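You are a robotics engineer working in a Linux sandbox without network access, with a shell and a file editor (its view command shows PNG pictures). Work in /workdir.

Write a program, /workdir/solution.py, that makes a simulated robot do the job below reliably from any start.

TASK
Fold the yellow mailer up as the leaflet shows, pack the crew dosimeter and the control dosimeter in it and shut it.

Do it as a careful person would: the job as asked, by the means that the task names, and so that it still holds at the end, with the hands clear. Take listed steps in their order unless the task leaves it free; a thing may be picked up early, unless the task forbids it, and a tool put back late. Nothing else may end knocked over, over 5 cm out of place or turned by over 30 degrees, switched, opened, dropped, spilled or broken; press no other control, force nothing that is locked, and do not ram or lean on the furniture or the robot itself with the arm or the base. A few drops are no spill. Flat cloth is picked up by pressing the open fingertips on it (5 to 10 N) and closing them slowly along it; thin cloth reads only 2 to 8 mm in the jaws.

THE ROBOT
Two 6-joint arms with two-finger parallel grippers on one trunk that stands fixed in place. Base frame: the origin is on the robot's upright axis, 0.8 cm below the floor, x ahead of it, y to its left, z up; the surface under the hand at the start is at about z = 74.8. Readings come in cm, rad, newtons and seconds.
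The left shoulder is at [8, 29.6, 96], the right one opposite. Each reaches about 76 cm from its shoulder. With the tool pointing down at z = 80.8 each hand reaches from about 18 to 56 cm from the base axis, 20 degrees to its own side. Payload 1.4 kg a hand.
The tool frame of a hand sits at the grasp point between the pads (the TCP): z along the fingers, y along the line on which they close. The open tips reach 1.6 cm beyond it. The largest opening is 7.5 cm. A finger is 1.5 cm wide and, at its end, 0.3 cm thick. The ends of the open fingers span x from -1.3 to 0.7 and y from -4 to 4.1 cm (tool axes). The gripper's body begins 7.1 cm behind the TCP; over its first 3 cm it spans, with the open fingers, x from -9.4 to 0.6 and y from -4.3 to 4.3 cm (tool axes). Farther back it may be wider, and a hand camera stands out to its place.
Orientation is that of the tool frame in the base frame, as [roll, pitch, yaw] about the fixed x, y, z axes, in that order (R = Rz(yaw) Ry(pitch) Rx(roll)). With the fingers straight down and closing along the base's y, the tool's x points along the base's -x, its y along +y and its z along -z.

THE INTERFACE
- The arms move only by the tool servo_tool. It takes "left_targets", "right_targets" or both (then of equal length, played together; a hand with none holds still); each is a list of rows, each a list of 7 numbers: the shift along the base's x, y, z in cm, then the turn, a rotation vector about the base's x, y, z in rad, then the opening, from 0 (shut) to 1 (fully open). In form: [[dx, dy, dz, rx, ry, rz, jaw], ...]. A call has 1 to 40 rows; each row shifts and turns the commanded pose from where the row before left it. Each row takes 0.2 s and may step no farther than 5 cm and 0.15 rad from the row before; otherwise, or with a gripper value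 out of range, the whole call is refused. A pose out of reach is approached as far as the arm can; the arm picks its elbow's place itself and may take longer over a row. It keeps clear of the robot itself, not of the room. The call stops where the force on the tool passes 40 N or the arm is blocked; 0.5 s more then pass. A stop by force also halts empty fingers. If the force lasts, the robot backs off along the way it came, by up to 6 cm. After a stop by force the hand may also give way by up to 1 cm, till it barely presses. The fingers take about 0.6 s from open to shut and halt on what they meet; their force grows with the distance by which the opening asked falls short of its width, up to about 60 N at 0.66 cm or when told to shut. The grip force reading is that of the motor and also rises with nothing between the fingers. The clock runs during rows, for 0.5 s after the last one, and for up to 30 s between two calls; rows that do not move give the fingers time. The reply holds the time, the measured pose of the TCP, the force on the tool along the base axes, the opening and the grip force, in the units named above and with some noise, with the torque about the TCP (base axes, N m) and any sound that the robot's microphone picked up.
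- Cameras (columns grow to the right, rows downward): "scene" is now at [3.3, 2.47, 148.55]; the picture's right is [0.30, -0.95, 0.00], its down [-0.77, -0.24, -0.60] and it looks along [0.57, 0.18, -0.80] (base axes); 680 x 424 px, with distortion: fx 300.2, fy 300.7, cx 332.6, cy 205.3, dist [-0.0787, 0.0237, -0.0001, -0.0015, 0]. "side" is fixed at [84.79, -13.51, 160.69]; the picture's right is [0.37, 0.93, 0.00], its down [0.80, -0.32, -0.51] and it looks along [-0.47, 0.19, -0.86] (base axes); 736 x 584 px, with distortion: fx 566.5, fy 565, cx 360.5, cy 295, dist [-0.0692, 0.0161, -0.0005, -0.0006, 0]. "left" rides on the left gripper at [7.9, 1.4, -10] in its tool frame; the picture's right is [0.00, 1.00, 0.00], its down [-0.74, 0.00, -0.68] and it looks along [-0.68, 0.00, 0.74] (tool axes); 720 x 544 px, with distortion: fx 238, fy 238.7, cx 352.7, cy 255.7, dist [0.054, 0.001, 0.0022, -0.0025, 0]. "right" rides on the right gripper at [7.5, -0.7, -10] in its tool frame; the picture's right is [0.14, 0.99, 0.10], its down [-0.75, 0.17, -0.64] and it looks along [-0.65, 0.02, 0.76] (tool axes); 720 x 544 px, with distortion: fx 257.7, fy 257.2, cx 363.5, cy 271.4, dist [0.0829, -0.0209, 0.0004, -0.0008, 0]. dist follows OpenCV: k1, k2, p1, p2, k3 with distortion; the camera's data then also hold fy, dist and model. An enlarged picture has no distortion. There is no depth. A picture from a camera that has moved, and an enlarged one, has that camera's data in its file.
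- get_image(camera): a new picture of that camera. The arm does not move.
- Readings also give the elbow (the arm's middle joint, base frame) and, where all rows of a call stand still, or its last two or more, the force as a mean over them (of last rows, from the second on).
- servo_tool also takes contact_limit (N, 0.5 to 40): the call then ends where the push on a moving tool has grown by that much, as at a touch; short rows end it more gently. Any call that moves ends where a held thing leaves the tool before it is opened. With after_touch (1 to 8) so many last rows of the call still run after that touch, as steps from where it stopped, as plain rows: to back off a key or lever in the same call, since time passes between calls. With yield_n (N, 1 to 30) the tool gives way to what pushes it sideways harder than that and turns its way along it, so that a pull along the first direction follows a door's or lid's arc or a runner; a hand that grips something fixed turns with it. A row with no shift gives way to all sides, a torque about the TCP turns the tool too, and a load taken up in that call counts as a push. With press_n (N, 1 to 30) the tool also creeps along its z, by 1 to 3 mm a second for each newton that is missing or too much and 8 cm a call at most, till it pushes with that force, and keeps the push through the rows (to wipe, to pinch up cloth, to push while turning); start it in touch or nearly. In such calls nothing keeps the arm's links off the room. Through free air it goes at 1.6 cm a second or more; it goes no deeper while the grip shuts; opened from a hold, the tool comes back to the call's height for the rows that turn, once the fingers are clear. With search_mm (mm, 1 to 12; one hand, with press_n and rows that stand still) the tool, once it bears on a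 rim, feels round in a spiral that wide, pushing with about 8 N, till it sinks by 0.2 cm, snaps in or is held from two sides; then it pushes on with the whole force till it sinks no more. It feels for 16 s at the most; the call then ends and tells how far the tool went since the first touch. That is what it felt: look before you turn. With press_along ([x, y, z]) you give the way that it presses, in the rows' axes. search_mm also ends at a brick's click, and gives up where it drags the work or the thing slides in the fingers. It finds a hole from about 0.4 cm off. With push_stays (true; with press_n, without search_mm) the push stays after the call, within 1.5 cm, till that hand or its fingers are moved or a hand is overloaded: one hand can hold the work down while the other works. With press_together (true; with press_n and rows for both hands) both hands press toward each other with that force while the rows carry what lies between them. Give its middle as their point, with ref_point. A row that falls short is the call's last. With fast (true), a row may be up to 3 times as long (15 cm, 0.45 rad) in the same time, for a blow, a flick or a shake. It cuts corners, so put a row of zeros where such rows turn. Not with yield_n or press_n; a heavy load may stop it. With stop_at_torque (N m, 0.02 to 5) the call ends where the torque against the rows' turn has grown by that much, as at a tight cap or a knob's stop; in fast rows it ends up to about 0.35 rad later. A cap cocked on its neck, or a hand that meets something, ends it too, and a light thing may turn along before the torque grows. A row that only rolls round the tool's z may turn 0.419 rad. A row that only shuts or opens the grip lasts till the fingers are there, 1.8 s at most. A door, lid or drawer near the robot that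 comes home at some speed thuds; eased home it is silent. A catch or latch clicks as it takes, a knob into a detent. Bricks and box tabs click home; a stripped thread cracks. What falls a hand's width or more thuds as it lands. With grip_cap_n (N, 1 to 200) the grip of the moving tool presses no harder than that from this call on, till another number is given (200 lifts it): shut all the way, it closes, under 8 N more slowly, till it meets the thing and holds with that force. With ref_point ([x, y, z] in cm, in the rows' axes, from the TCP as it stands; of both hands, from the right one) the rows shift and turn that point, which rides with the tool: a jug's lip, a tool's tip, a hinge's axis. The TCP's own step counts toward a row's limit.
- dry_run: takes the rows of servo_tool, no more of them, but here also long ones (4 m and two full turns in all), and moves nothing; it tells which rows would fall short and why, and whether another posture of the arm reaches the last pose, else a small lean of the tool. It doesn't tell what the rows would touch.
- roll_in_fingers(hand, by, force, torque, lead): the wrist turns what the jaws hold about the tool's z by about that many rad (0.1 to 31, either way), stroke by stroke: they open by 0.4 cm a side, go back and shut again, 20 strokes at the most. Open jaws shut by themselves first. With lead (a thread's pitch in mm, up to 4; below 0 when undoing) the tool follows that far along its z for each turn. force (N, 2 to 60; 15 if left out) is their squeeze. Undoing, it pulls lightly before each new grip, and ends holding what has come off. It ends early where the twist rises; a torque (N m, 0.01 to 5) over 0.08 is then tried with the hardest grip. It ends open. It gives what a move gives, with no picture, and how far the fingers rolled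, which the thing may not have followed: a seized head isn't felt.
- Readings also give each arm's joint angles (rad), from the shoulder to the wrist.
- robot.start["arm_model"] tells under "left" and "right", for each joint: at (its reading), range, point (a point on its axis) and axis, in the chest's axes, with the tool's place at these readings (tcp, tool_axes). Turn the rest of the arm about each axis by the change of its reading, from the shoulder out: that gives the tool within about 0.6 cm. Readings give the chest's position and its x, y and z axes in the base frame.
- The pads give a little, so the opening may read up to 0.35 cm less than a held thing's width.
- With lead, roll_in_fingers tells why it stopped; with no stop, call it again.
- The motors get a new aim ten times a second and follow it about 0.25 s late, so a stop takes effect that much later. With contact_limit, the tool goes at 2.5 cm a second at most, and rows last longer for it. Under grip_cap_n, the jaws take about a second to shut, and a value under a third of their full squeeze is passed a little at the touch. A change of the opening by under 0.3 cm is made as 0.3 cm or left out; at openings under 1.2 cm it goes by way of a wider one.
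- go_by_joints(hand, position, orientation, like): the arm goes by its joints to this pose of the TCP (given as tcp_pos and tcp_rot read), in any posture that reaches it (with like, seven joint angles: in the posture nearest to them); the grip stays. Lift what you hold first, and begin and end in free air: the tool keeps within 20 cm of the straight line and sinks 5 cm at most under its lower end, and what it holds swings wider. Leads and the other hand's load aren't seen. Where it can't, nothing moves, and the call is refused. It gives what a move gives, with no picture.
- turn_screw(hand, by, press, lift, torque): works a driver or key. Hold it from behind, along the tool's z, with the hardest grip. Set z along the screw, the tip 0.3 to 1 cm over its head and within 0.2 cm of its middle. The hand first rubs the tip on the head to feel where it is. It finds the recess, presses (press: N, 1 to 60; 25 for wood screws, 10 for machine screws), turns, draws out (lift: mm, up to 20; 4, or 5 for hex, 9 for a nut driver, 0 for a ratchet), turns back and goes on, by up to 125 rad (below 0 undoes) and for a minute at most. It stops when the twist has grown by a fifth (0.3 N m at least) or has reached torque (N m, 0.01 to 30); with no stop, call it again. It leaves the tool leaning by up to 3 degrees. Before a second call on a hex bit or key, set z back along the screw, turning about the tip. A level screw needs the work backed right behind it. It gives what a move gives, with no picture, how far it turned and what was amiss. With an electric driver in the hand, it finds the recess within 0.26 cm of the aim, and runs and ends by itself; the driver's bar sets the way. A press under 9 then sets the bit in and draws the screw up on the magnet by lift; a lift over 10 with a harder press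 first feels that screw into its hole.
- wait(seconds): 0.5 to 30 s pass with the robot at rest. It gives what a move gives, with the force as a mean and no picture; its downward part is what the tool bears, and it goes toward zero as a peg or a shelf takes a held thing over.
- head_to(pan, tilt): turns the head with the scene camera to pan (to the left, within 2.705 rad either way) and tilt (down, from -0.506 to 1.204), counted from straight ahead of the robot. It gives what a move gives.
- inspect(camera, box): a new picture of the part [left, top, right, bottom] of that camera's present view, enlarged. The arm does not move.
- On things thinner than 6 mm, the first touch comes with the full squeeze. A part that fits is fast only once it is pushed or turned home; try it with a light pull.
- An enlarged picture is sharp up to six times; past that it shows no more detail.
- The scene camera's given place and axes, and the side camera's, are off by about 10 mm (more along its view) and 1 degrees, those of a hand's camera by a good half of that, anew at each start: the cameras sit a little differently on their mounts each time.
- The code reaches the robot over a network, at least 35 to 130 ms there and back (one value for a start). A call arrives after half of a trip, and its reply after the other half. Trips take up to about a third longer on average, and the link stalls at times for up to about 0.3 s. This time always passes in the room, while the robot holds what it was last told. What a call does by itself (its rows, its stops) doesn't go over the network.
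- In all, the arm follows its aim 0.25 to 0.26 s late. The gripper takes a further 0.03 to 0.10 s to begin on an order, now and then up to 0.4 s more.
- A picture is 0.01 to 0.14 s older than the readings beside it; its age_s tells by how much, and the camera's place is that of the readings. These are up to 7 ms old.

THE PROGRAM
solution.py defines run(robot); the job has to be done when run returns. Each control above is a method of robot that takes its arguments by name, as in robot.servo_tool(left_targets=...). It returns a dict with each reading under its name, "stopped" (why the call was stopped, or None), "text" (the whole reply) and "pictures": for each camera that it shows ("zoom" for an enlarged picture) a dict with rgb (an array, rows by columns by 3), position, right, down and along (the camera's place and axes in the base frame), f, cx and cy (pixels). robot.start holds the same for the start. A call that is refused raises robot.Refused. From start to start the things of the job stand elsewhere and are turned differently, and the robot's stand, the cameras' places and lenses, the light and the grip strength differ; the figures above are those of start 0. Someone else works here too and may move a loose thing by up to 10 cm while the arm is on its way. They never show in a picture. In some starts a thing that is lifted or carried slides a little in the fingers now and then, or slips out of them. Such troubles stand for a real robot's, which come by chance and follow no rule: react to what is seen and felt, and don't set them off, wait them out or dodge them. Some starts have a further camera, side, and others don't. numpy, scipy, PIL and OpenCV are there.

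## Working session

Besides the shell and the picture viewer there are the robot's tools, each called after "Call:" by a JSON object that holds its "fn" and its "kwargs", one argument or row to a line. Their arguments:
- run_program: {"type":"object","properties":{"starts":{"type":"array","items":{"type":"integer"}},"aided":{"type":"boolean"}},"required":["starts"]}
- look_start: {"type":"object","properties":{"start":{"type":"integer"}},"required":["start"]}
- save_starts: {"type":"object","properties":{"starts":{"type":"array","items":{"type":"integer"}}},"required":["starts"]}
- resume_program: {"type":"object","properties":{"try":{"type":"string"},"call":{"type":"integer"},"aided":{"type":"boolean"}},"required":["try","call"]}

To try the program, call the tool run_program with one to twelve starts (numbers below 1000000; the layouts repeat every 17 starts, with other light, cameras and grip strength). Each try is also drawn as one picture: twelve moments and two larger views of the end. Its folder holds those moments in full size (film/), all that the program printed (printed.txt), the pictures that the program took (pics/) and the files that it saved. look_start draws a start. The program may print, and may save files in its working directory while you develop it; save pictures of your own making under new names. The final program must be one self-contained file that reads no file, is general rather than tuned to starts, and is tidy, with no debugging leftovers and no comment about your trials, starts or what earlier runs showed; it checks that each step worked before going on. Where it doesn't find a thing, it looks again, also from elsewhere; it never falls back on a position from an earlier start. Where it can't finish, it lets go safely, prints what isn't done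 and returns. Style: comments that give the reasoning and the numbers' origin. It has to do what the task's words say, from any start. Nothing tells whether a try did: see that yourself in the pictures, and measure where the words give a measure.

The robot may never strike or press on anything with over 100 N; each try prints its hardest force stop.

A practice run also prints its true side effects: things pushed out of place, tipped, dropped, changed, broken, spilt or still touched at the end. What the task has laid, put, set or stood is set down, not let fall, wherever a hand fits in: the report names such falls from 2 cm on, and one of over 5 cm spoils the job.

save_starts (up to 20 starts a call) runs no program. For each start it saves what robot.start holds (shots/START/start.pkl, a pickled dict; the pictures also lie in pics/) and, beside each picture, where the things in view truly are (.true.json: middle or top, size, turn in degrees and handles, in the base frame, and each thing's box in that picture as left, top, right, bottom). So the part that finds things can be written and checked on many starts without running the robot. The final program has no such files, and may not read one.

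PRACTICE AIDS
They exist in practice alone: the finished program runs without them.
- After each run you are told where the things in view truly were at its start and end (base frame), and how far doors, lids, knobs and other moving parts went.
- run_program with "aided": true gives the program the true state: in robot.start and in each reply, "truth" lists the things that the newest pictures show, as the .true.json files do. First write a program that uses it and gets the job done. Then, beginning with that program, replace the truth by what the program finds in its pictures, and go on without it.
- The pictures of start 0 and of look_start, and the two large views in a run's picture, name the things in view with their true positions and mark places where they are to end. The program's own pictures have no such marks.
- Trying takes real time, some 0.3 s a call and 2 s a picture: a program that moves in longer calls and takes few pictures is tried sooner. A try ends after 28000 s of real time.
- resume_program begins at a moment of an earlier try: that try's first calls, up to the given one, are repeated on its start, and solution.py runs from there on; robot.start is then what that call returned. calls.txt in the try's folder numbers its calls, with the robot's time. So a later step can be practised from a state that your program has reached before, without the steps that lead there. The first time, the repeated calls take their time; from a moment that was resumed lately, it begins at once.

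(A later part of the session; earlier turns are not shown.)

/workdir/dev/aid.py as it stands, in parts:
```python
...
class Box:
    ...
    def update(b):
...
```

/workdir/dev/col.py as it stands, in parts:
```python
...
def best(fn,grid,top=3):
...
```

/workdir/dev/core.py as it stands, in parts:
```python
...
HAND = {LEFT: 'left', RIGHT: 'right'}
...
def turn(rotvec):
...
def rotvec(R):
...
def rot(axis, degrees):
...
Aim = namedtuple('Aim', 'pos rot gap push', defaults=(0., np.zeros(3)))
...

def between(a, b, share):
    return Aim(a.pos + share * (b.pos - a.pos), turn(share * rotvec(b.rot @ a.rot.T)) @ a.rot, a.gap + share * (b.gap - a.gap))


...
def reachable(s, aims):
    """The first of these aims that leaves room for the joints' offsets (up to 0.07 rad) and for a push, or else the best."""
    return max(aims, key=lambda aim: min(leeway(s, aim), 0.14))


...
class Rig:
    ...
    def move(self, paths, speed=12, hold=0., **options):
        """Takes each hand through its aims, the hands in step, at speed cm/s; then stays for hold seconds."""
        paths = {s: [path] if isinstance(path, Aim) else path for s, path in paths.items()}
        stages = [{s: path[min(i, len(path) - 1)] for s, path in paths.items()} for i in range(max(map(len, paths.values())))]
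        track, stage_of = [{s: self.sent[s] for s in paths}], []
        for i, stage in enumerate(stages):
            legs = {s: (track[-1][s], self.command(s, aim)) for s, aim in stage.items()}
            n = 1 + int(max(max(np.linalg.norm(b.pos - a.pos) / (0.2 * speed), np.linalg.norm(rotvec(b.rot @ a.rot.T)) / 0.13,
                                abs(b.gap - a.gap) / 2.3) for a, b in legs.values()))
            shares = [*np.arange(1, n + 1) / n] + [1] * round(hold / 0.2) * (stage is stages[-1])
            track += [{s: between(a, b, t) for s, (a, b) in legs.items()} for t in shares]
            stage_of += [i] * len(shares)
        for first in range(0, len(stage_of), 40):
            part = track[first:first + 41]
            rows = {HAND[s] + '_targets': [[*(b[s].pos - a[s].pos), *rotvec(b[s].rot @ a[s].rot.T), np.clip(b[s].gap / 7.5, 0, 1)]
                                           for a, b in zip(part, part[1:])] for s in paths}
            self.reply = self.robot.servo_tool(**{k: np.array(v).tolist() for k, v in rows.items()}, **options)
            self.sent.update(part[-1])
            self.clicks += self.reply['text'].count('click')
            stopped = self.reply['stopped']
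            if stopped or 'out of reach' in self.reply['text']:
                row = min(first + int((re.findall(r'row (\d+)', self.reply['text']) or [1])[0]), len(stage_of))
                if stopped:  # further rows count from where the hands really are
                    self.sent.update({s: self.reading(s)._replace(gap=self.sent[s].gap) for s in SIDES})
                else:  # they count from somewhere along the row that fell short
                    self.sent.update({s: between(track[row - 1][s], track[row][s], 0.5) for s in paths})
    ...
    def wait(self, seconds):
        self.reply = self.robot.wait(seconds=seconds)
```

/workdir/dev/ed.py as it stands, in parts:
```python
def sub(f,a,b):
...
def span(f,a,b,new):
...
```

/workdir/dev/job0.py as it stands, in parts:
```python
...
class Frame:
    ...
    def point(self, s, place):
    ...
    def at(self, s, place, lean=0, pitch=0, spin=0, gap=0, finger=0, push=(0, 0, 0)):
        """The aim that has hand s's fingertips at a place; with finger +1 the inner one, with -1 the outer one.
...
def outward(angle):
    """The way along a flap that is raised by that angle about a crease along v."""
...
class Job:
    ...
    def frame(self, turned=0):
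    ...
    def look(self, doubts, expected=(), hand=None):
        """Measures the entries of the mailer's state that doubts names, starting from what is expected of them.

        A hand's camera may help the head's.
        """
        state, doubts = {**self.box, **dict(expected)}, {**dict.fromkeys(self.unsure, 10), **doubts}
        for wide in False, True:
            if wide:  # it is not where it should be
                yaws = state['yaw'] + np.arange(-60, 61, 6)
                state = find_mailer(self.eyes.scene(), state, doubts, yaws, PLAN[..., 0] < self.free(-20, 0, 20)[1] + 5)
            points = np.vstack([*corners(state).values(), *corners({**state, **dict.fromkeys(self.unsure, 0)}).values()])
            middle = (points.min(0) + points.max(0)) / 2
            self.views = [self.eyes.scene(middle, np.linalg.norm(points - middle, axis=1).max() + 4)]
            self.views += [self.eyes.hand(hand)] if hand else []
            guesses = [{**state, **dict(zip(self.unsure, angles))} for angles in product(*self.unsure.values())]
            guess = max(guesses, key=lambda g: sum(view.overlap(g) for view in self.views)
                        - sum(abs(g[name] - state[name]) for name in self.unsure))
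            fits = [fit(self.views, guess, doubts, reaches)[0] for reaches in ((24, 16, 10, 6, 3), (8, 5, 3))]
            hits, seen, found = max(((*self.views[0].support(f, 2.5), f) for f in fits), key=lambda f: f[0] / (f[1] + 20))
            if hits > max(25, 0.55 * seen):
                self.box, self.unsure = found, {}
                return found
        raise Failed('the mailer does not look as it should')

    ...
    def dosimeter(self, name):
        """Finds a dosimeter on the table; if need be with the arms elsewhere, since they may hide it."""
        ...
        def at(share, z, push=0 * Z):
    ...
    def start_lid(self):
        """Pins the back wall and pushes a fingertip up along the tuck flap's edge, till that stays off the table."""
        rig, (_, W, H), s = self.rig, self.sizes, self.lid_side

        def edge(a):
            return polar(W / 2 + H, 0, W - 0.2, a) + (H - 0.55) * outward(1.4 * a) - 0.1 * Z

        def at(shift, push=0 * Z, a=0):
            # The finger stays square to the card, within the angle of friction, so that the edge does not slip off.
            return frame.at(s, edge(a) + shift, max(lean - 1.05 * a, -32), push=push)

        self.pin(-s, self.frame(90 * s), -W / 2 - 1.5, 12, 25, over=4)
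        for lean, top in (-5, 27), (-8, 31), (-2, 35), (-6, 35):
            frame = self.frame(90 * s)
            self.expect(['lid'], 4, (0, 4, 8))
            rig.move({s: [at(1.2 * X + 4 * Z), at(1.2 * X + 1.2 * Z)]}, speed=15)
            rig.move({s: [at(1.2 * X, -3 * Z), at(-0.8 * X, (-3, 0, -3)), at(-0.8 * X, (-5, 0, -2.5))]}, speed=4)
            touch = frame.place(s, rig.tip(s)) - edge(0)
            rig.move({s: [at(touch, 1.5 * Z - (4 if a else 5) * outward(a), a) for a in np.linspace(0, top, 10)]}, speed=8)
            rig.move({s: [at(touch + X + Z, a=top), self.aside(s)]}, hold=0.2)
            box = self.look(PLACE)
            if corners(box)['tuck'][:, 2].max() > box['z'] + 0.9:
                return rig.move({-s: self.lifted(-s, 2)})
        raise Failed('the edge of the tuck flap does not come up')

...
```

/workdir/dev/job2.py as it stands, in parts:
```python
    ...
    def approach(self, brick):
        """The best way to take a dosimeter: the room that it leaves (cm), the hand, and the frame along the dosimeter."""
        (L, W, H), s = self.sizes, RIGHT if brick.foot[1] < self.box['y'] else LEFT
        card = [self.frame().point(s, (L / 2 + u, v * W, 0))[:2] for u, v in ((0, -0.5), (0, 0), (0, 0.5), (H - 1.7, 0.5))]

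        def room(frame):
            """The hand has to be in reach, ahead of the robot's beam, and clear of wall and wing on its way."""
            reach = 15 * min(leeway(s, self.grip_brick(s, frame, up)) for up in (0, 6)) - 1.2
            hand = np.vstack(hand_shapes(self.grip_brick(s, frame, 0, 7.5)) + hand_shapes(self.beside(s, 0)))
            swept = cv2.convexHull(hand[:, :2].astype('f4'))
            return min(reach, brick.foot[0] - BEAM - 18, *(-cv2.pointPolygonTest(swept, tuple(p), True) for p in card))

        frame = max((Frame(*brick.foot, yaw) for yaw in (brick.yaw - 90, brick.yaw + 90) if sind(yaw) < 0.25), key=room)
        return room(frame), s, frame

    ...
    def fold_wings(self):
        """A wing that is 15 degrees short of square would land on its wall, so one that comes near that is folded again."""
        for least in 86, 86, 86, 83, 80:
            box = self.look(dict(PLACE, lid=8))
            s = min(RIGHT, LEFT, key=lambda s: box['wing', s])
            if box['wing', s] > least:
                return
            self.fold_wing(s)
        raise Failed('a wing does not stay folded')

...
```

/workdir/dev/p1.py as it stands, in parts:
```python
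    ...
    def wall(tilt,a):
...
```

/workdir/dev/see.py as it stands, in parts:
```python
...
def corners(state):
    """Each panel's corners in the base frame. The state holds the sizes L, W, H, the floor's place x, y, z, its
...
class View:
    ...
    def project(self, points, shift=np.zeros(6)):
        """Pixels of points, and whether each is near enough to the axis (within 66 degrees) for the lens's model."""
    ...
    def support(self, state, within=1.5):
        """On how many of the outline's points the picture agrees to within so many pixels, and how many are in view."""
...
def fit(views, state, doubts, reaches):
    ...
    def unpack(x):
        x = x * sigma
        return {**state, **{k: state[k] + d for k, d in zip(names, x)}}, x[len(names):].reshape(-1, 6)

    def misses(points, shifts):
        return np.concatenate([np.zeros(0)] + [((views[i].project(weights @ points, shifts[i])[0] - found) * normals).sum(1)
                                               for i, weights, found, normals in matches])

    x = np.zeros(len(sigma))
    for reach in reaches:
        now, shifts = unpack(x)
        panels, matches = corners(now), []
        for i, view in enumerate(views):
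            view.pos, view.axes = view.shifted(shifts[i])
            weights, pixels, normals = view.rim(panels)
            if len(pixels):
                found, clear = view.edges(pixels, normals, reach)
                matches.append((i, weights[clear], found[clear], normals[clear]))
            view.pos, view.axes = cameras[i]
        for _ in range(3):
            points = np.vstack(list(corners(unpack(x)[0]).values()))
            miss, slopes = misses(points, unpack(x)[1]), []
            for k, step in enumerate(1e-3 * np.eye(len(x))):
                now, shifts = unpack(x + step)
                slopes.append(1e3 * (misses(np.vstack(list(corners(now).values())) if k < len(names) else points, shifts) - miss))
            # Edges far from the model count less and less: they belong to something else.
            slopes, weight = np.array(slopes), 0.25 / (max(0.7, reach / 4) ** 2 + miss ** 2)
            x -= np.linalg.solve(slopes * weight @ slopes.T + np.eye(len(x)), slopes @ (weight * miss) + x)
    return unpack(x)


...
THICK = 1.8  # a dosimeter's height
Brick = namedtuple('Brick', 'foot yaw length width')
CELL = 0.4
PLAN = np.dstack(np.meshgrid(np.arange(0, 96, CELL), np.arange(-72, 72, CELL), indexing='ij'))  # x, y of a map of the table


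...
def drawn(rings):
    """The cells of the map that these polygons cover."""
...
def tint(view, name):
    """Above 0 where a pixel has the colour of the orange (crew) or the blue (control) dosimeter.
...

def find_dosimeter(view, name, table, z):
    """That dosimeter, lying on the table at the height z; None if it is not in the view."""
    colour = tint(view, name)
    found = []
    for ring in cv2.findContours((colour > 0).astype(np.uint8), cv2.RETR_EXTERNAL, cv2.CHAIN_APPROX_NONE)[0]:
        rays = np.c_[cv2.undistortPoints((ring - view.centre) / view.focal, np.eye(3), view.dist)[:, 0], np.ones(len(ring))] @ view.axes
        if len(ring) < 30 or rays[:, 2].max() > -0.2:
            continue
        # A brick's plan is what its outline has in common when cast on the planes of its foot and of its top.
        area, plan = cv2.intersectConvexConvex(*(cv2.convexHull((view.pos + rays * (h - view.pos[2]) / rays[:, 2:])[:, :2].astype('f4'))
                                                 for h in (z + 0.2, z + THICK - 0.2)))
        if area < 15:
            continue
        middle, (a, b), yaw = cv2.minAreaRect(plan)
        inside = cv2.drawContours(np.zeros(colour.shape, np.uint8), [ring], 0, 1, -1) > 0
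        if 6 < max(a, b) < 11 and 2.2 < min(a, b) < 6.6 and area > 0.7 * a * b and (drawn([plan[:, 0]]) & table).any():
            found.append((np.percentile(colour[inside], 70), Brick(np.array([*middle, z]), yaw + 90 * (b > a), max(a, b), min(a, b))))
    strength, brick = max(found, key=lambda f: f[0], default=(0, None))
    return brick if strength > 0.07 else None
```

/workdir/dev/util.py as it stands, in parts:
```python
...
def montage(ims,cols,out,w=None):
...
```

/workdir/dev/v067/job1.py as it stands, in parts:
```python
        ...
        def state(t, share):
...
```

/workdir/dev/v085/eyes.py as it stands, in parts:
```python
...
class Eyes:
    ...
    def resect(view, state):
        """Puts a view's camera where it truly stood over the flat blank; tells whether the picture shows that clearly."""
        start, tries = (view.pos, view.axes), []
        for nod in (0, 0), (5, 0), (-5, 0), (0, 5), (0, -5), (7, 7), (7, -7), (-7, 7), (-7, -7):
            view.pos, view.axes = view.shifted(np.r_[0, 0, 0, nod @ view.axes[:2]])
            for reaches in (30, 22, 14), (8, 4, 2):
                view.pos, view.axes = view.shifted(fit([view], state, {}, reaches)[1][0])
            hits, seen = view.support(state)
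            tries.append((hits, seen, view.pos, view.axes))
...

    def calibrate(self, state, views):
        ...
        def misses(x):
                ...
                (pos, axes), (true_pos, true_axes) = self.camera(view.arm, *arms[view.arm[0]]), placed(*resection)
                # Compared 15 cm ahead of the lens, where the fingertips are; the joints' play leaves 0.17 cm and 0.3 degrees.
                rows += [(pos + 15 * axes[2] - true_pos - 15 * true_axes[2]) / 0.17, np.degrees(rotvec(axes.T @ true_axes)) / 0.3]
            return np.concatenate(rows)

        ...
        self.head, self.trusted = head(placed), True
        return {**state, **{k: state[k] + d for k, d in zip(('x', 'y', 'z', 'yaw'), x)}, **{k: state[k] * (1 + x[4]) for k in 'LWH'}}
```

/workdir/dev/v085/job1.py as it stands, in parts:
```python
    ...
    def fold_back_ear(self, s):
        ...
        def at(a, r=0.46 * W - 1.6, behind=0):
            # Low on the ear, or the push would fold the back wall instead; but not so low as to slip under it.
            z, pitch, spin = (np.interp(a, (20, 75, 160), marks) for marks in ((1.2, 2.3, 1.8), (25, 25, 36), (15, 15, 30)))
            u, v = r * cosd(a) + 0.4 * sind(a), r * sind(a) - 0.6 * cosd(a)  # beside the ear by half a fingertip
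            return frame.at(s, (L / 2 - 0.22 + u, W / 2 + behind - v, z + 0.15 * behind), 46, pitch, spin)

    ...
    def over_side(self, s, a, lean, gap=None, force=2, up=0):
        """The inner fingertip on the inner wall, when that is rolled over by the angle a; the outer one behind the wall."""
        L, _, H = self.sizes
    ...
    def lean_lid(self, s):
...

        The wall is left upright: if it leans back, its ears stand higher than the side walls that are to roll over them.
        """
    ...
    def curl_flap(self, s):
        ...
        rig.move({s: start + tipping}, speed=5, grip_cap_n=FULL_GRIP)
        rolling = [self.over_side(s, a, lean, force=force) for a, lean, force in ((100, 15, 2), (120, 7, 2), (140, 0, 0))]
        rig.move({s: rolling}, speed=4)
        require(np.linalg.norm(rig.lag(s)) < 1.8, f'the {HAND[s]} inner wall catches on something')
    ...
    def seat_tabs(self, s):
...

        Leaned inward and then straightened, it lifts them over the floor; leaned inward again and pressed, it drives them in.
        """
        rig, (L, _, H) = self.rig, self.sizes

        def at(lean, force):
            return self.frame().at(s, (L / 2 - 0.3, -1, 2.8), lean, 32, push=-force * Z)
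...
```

```bash
cd /workdir/dev && cat > e.py <<'E'
from ed import *
sub('core.py','''    return Aim(a.pos + share * (b.pos - a.pos), turn(share * rotvec(b.rot @ a.rot.T)) @ a.rot, a.gap + share * (b.gap - a.gap))
''','''    shift, twist = change(a, b)
    return Aim(a.pos + share * shift, turn(share * twist) @ a.rot, a.gap + share * (b.gap - a.gap))


def rows_needed(a, b, speed):
    """A row lasts 0.2 s and may turn by 0.15 rad; the jaws make about a third of their way in that time."""
    length, angle = map(np.linalg.norm, change(a, b))
    return 1 + int(max(length / (0.2 * speed), angle / 0.13, abs(b.gap - a.gap) / 2.3))


def servo_row(a, b):
    return np.r_[np.concatenate(change(a, b)), np.clip(b.gap / 7.5, 0, 1)].tolist()
''')
sub('core.py','''def between(a, b, share):''','''def change(a, b):
    return b.pos - a.pos, rotvec(b.rot @ a.rot.T)


def between(a, b, share):''')
sub('core.py','''"""The first of these aims that leaves room for the joints' offsets (up to 0.07 rad) and for a push, or else the best."""''',
 '''"""The first of these aims with room for the joints' offsets (up to 0.07 rad) and for a push, or else the best."""''')
sub('core.py','''        stages = [{s: path[min(i, len(path) - 1)] for s, path in paths.items()} for i in range(max(map(len, paths.values())))]
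''','''        stages = [{s: path[min(i, len(path) - 1)] for s, path in paths.items()}
                  for i in range(max(map(len, paths.values())))]
''')
span('core.py','            n = 1 + int(max(max(','            shares = [','            n = max(rows_needed(a, b, speed) for a, b in legs.values())\n')
span('core.py',"            rows = {HAND[s] + '_targets'","            self.sent.update(part[-1])",'''            rows = {HAND[s] + '_targets': [servo_row(a[s], b[s]) for a, b in zip(part, part[1:])] for s in paths}
            self.reply = self.robot.servo_tool(**rows, **options)
''')
sub('core.py','''        self.reply = self.robot.wait(seconds=seconds)
''','''        self.reply = self.robot.wait(seconds=seconds)
''')
span('see.py','    def misses(points, shifts):','    x = np.zeros(len(sigma))','''    def all_corners(now):
        return np.vstack(list(corners(now).values()))

    def misses(points, shifts):
        parts = [((views[i].project(weights @ points, shifts[i])[0] - found) * normals).sum(1)
                 for i, weights, found, normals in matches]
        return np.concatenate(parts) if parts else np.zeros(0)

''')
sub('see.py','''            points = np.vstack(list(corners(unpack(x)[0]).values()))
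''','''            points = all_corners(unpack(x)[0])
''')
sub('see.py','misses(np.vstack(list(corners(now).values())) if k','misses(all_corners(now) if k')
sub('see.py','''CELL = 0.4
PLAN = np.dstack(np.meshgrid(np.arange(0, 96, CELL), np.arange(-72, 72, CELL), indexing='ij'))  # x, y of a map of the table
''','''CELL = 0.4  # the grain of a map of what lies ahead; PLAN holds each cell's x and y
PLAN = np.dstack(np.meshgrid(np.arange(0, 96, CELL), np.arange(-72, 72, CELL), indexing='ij'))
''')
span('see.py','def find_dosimeter(',None,'''def find_dosimeter(view, name, table, z):
    """That dosimeter, a brick of about 8.5 by 4.8 lying on the table at the height z; None if it is not in the view."""
    colour = tint(view, name)
    found = []
    for ring in cv2.findContours((colour > 0).astype(np.uint8), cv2.RETR_EXTERNAL, cv2.CHAIN_APPROX_NONE)[0]:
        slopes = cv2.undistortPoints((ring - view.centre) / view.focal, np.eye(3), view.dist)[:, 0]
        rays = np.c_[slopes, np.ones(len(ring))] @ view.axes
        if len(ring) < 30 or rays[:, 2].max() > -0.2:
            continue
        # A brick's plan is what its outline has in common when cast on the planes of its foot and of its top.
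        casts = [view.pos + rays * (height - view.pos[2]) / rays[:, 2:] for height in (z + 0.2, z + THICK - 0.2)]
        area, plan = cv2.intersectConvexConvex(*(cv2.convexHull(cast[:, :2].astype('f4')) for cast in casts))
        if area < 15:
            continue
        middle, (a, b), yaw = cv2.minAreaRect(plan)
        if 6 < max(a, b) < 11 and 2.2 < min(a, b) < 6.6 and area > 0.7 * a * b and (drawn([plan[:, 0]]) & table).any():
            inside = cv2.drawContours(np.zeros(colour.shape, np.uint8), [ring], 0, 1, -1) > 0
            found.append((np.percentile(colour[inside], 70), Brick(np.array([*middle, z]), yaw + 90 * (b > a))))
    strength, brick = max(found, key=lambda f: f[0], default=(0, None))
    return brick if strength > 0.07 else None
''')
sub('see.py',"Brick = namedtuple('Brick', 'foot yaw length width')","Brick = namedtuple('Brick', 'foot yaw')  # the middle of its underside, and the way that its long sides run")
sub('eyes.py','''"""Puts a view's camera where it truly stood over the flat blank; tells whether the picture shows that clearly."""''','''"""Puts a view's camera where it truly stood over the flat blank; tells whether the picture bears that out."""''')
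span('eyes.py',"                # Compared 15 cm ahead","            return np.concatenate(rows)",'''                # Compared 15 cm ahead of the lens, at the fingertips; the joints' play leaves 0.17 cm and 0.3 degrees.
                rows += [(pos + 15 * axes[2] - true_pos - 15 * true_axes[2]) / 0.17,
                         np.degrees(rotvec(axes.T @ true_axes)) / 0.3]
''')
sub('eyes.py','''        return {**state, **{k: state[k] + d for k, d in zip(('x', 'y', 'z', 'yaw'), x)}, **{k: state[k] * (1 + x[4]) for k in 'LWH'}}
''','''        place = {k: state[k] + d for k, d in zip(('x', 'y', 'z', 'yaw'), x)}
        return {**state, **place, **{k: state[k] * (1 + x[4]) for k in 'LWH'}}
''')
sub('job0.py','''            points = np.vstack([*corners(state).values(), *corners({**state, **dict.fromkeys(self.unsure, 0)}).values()])
''','''            spread = {**state, **dict.fromkeys(self.unsure, 0)}
            points = np.vstack([*corners(state).values(), *corners(spread).values()])
''')
sub('job0.py','''            hits, seen, found = max(((*self.views[0].support(f, 2.5), f) for f in fits), key=lambda f: f[0] / (f[1] + 20))
''','''            rated = [(*self.views[0].support(found, 2.5), found) for found in fits]
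            hits, seen, found = max(rated, key=lambda r: r[0] / (r[1] + 20))
''')
sub('job0.py','''            rig.move({s: [at(touch, 1.5 * Z - (4 if a else 5) * outward(a), a) for a in np.linspace(0, top, 10)]}, speed=8)
''','''            rising = [at(touch, 1.5 * Z - (4 if a else 5) * outward(a), a) for a in np.linspace(0, top, 10)]
            rig.move({s: rising}, speed=8)
''')
sub('job1.py','''            z, pitch, spin = (np.interp(a, (20, 75, 160), marks) for marks in ((1.2, 2.3, 1.8), (25, 25, 36), (15, 15, 30)))
''','''            z, pitch, spin = (np.interp(a, (20, 75, 160), marks)
                              for marks in ((1.2, 2.3, 1.8), (25, 25, 36), (15, 15, 30)))
''')
sub('job1.py','''"""The inner fingertip on the inner wall, when that is rolled over by the angle a; the outer one behind the wall."""''','''"""One fingertip on the inner wall, when that is rolled over by the angle a; the other behind the outer wall."""''')
sub('job1.py','''The wall is left upright: if it leans back, its ears stand higher than the side walls that are to roll over them.''','''The wall is left upright: if it leans back, its ears stand too high for the side walls to roll over them.''')
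sub('job1.py','''        rolling = [self.over_side(s, a, lean, force=force) for a, lean, force in ((100, 15, 2), (120, 7, 2), (140, 0, 0))]
''','''        rolling = [self.over_side(s, 100, 15), self.over_side(s, 120, 7), self.over_side(s, 140, 0, force=0)]
''')
sub('job1.py','''Leaned inward and then straightened, it lifts them over the floor; leaned inward again and pressed, it drives them in.''','''Leaned in and then straightened, it lifts them over the floor; leaned in again and pressed, it drives them home.''')
sub('job2.py','''"""The best way to take a dosimeter: the room that it leaves (cm), the hand, and the frame along the dosimeter."""''','''"""The best way to take a dosimeter: the room to spare (cm), the hand, and the frame along the dosimeter."""''')
sub('job2.py','''        card = [self.frame().point(s, (L / 2 + u, v * W, 0))[:2] for u, v in ((0, -0.5), (0, 0), (0, 0.5), (H - 1.7, 0.5))]
''','''        card = [self.frame().point(s, (L / 2 + u, v, 0))[:2]
                for u, v in ((0, -W / 2), (0, 0), (0, W / 2), (H - 1.7, W / 2))]
''')
sub('job2.py','''"""A wing that is 15 degrees short of square would land on its wall, so one that comes near that is folded again."""''','''"""A wing 15 degrees short of square would land on its wall, so one that comes near that is folded again."""''')
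E
python3 e.py; grep -n "\.length\|\.width" *.py | grep -v "^t_\|^an_"; cat > final.py <<'E'
"""writes the final solution.py"""
import py_compile,re
F=['core.py','see.py','eyes.py','job0.py','job1.py','job2.py','job3.py']
out=''
for f in F:
    t=open('/workdir/dev/'+f).read().strip('\n')+'\n'
    out+=('' if not out else '\n' if t.startswith('    ') else '\n\n')+t
open('/workdir/solution.py','w').write(out)
py_compile.compile('/workdir/solution.py',doraise=True)
for i,l in enumerate(out.split('\n')):
    if len(l)>120 or l!=l.rstrip(): print(i+1,l)
E
python3 final.py; cat > q.py <<'E'
import ast,builtins,re
src=open('/workdir/solution.py').read(); t=ast.parse(src)
names={n.id for n in ast.walk(t) if isinstance(n,ast.Name) and isinstance(n.ctx,ast.Load)}|{n.attr for n in ast.walk(t) if isinstance(n,ast.Attribute)}
for n in ast.walk(t):
    if isinstance(n,(ast.FunctionDef,ast.ClassDef)) and n.name not in names: print('unused def',n.name)
    if isinstance(n,ast.FunctionDef):
        st={x.id for x in ast.walk(n) if isinstance(x,ast.Name) and isinstance(x.ctx,ast.Store)}|{a.arg for a in n.args.args}
        ld={x.id for x in ast.walk(n) if isinstance(x,ast.Name) and isinstance(x.ctx,ast.Load)}
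        u=st-ld-{'_','self'}
        if u: print('unused in',n.name,u)
for n in t.body:
    if isinstance(n,ast.Assign):
        for x in ast.walk(n):
            if isinstance(x,ast.Name) and isinstance(x.ctx,ast.Store) and x.id not in names: print('unused const',x.id)
import symtable
def walk(s,G):
    for y in s.get_symbols():
        if y.is_global() and y.is_referenced() and y.get_name() not in G and not hasattr(builtins,y.get_name()): print('undefined',s.get_name(),y.get_name())
    for c in s.get_children(): walk(c,G)
S=symtable.symtable(src,'s','exec'); walk(S,{y.get_name() for y in S.get_symbols() if y.is_assigned() or y.is_imported() or y.is_namespace()})
from lib import *
ims=[]
for d in sorted(glob.glob('../runs/085*')):
    fs=sorted(glob.glob(d+'/pics/*_scene.png')); im=np.array(Image.open(fs[1]).convert('RGB'))[:150]
    y=np.minimum(im[...,0],im[...,1]).astype(int)-im[...,2]; c=int(np.median(np.nonzero(y[:100]>50)[1])); c=np.clip(c,110,im.shape[1]-110)
    ims.append(cv2.resize(im[:,c-110:c+110],None,fx=2,fy=2,interpolation=cv2.INTER_CUBIC))
montage(ims,4,'/tmp/a.png',400)
E
python3 q.py
```

```text
unused def run
unused def __init__
unused def __init__
unused def __init__
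unused def __init__
unused def __init__
unused in seat_tabs {'H'}
```

View /tmp/a.png

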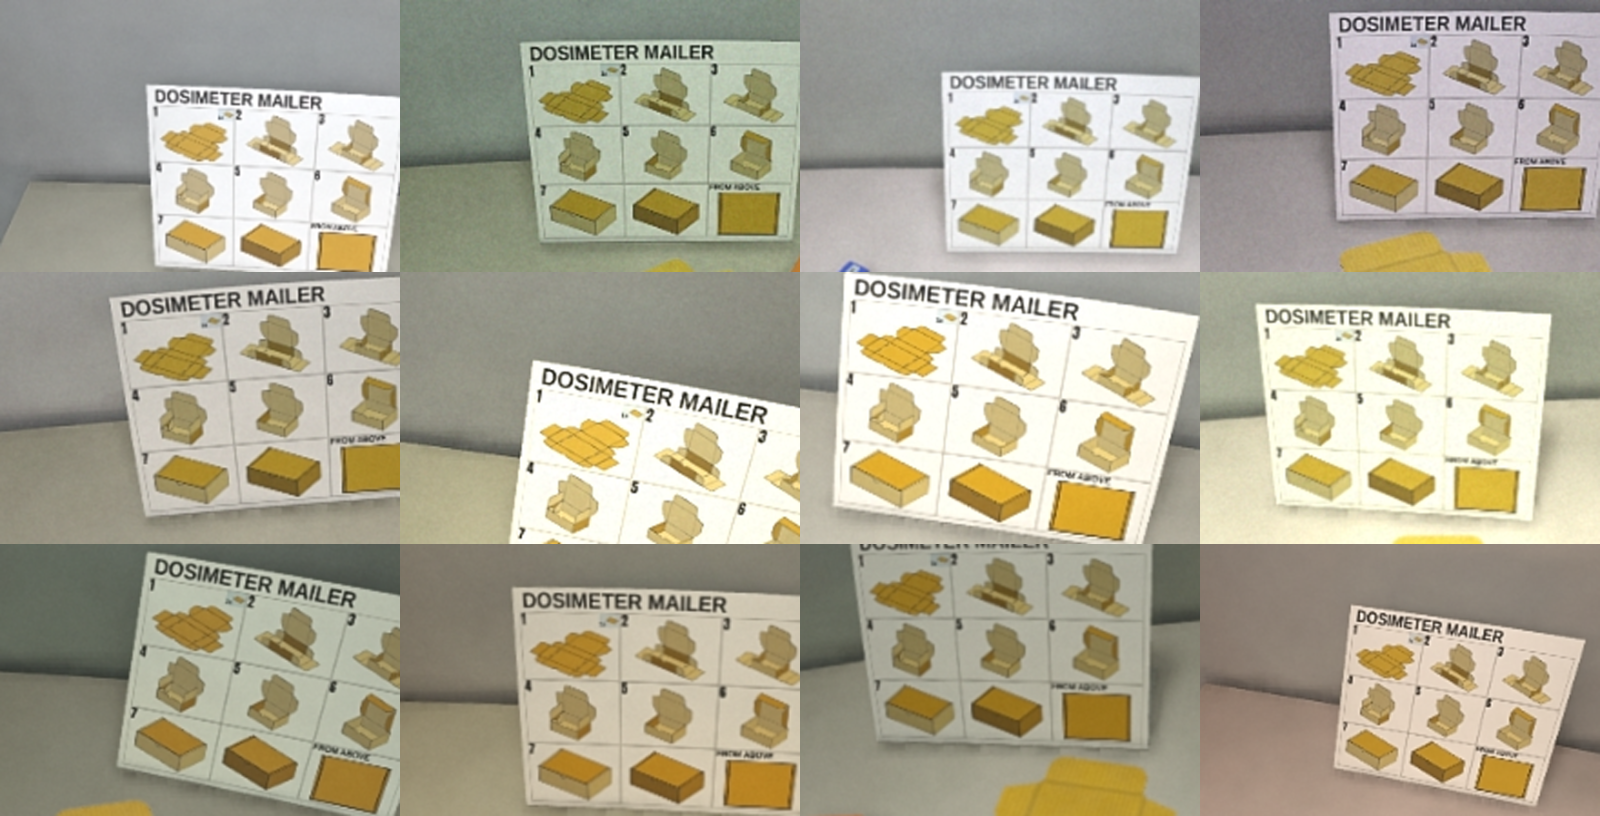

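```bash
cd /workdir/dev && cat > e.py <<'E'
from ed import *
sub('job1.py','''        rig, (L, _, H) = self.rig, self.sizes

        def at(lean, force):''','''        rig, L = self.rig, self.box['L']

        def at(lean, force):''')
E
python3 e.py; python3 final.py
```

```text
(no output)
```

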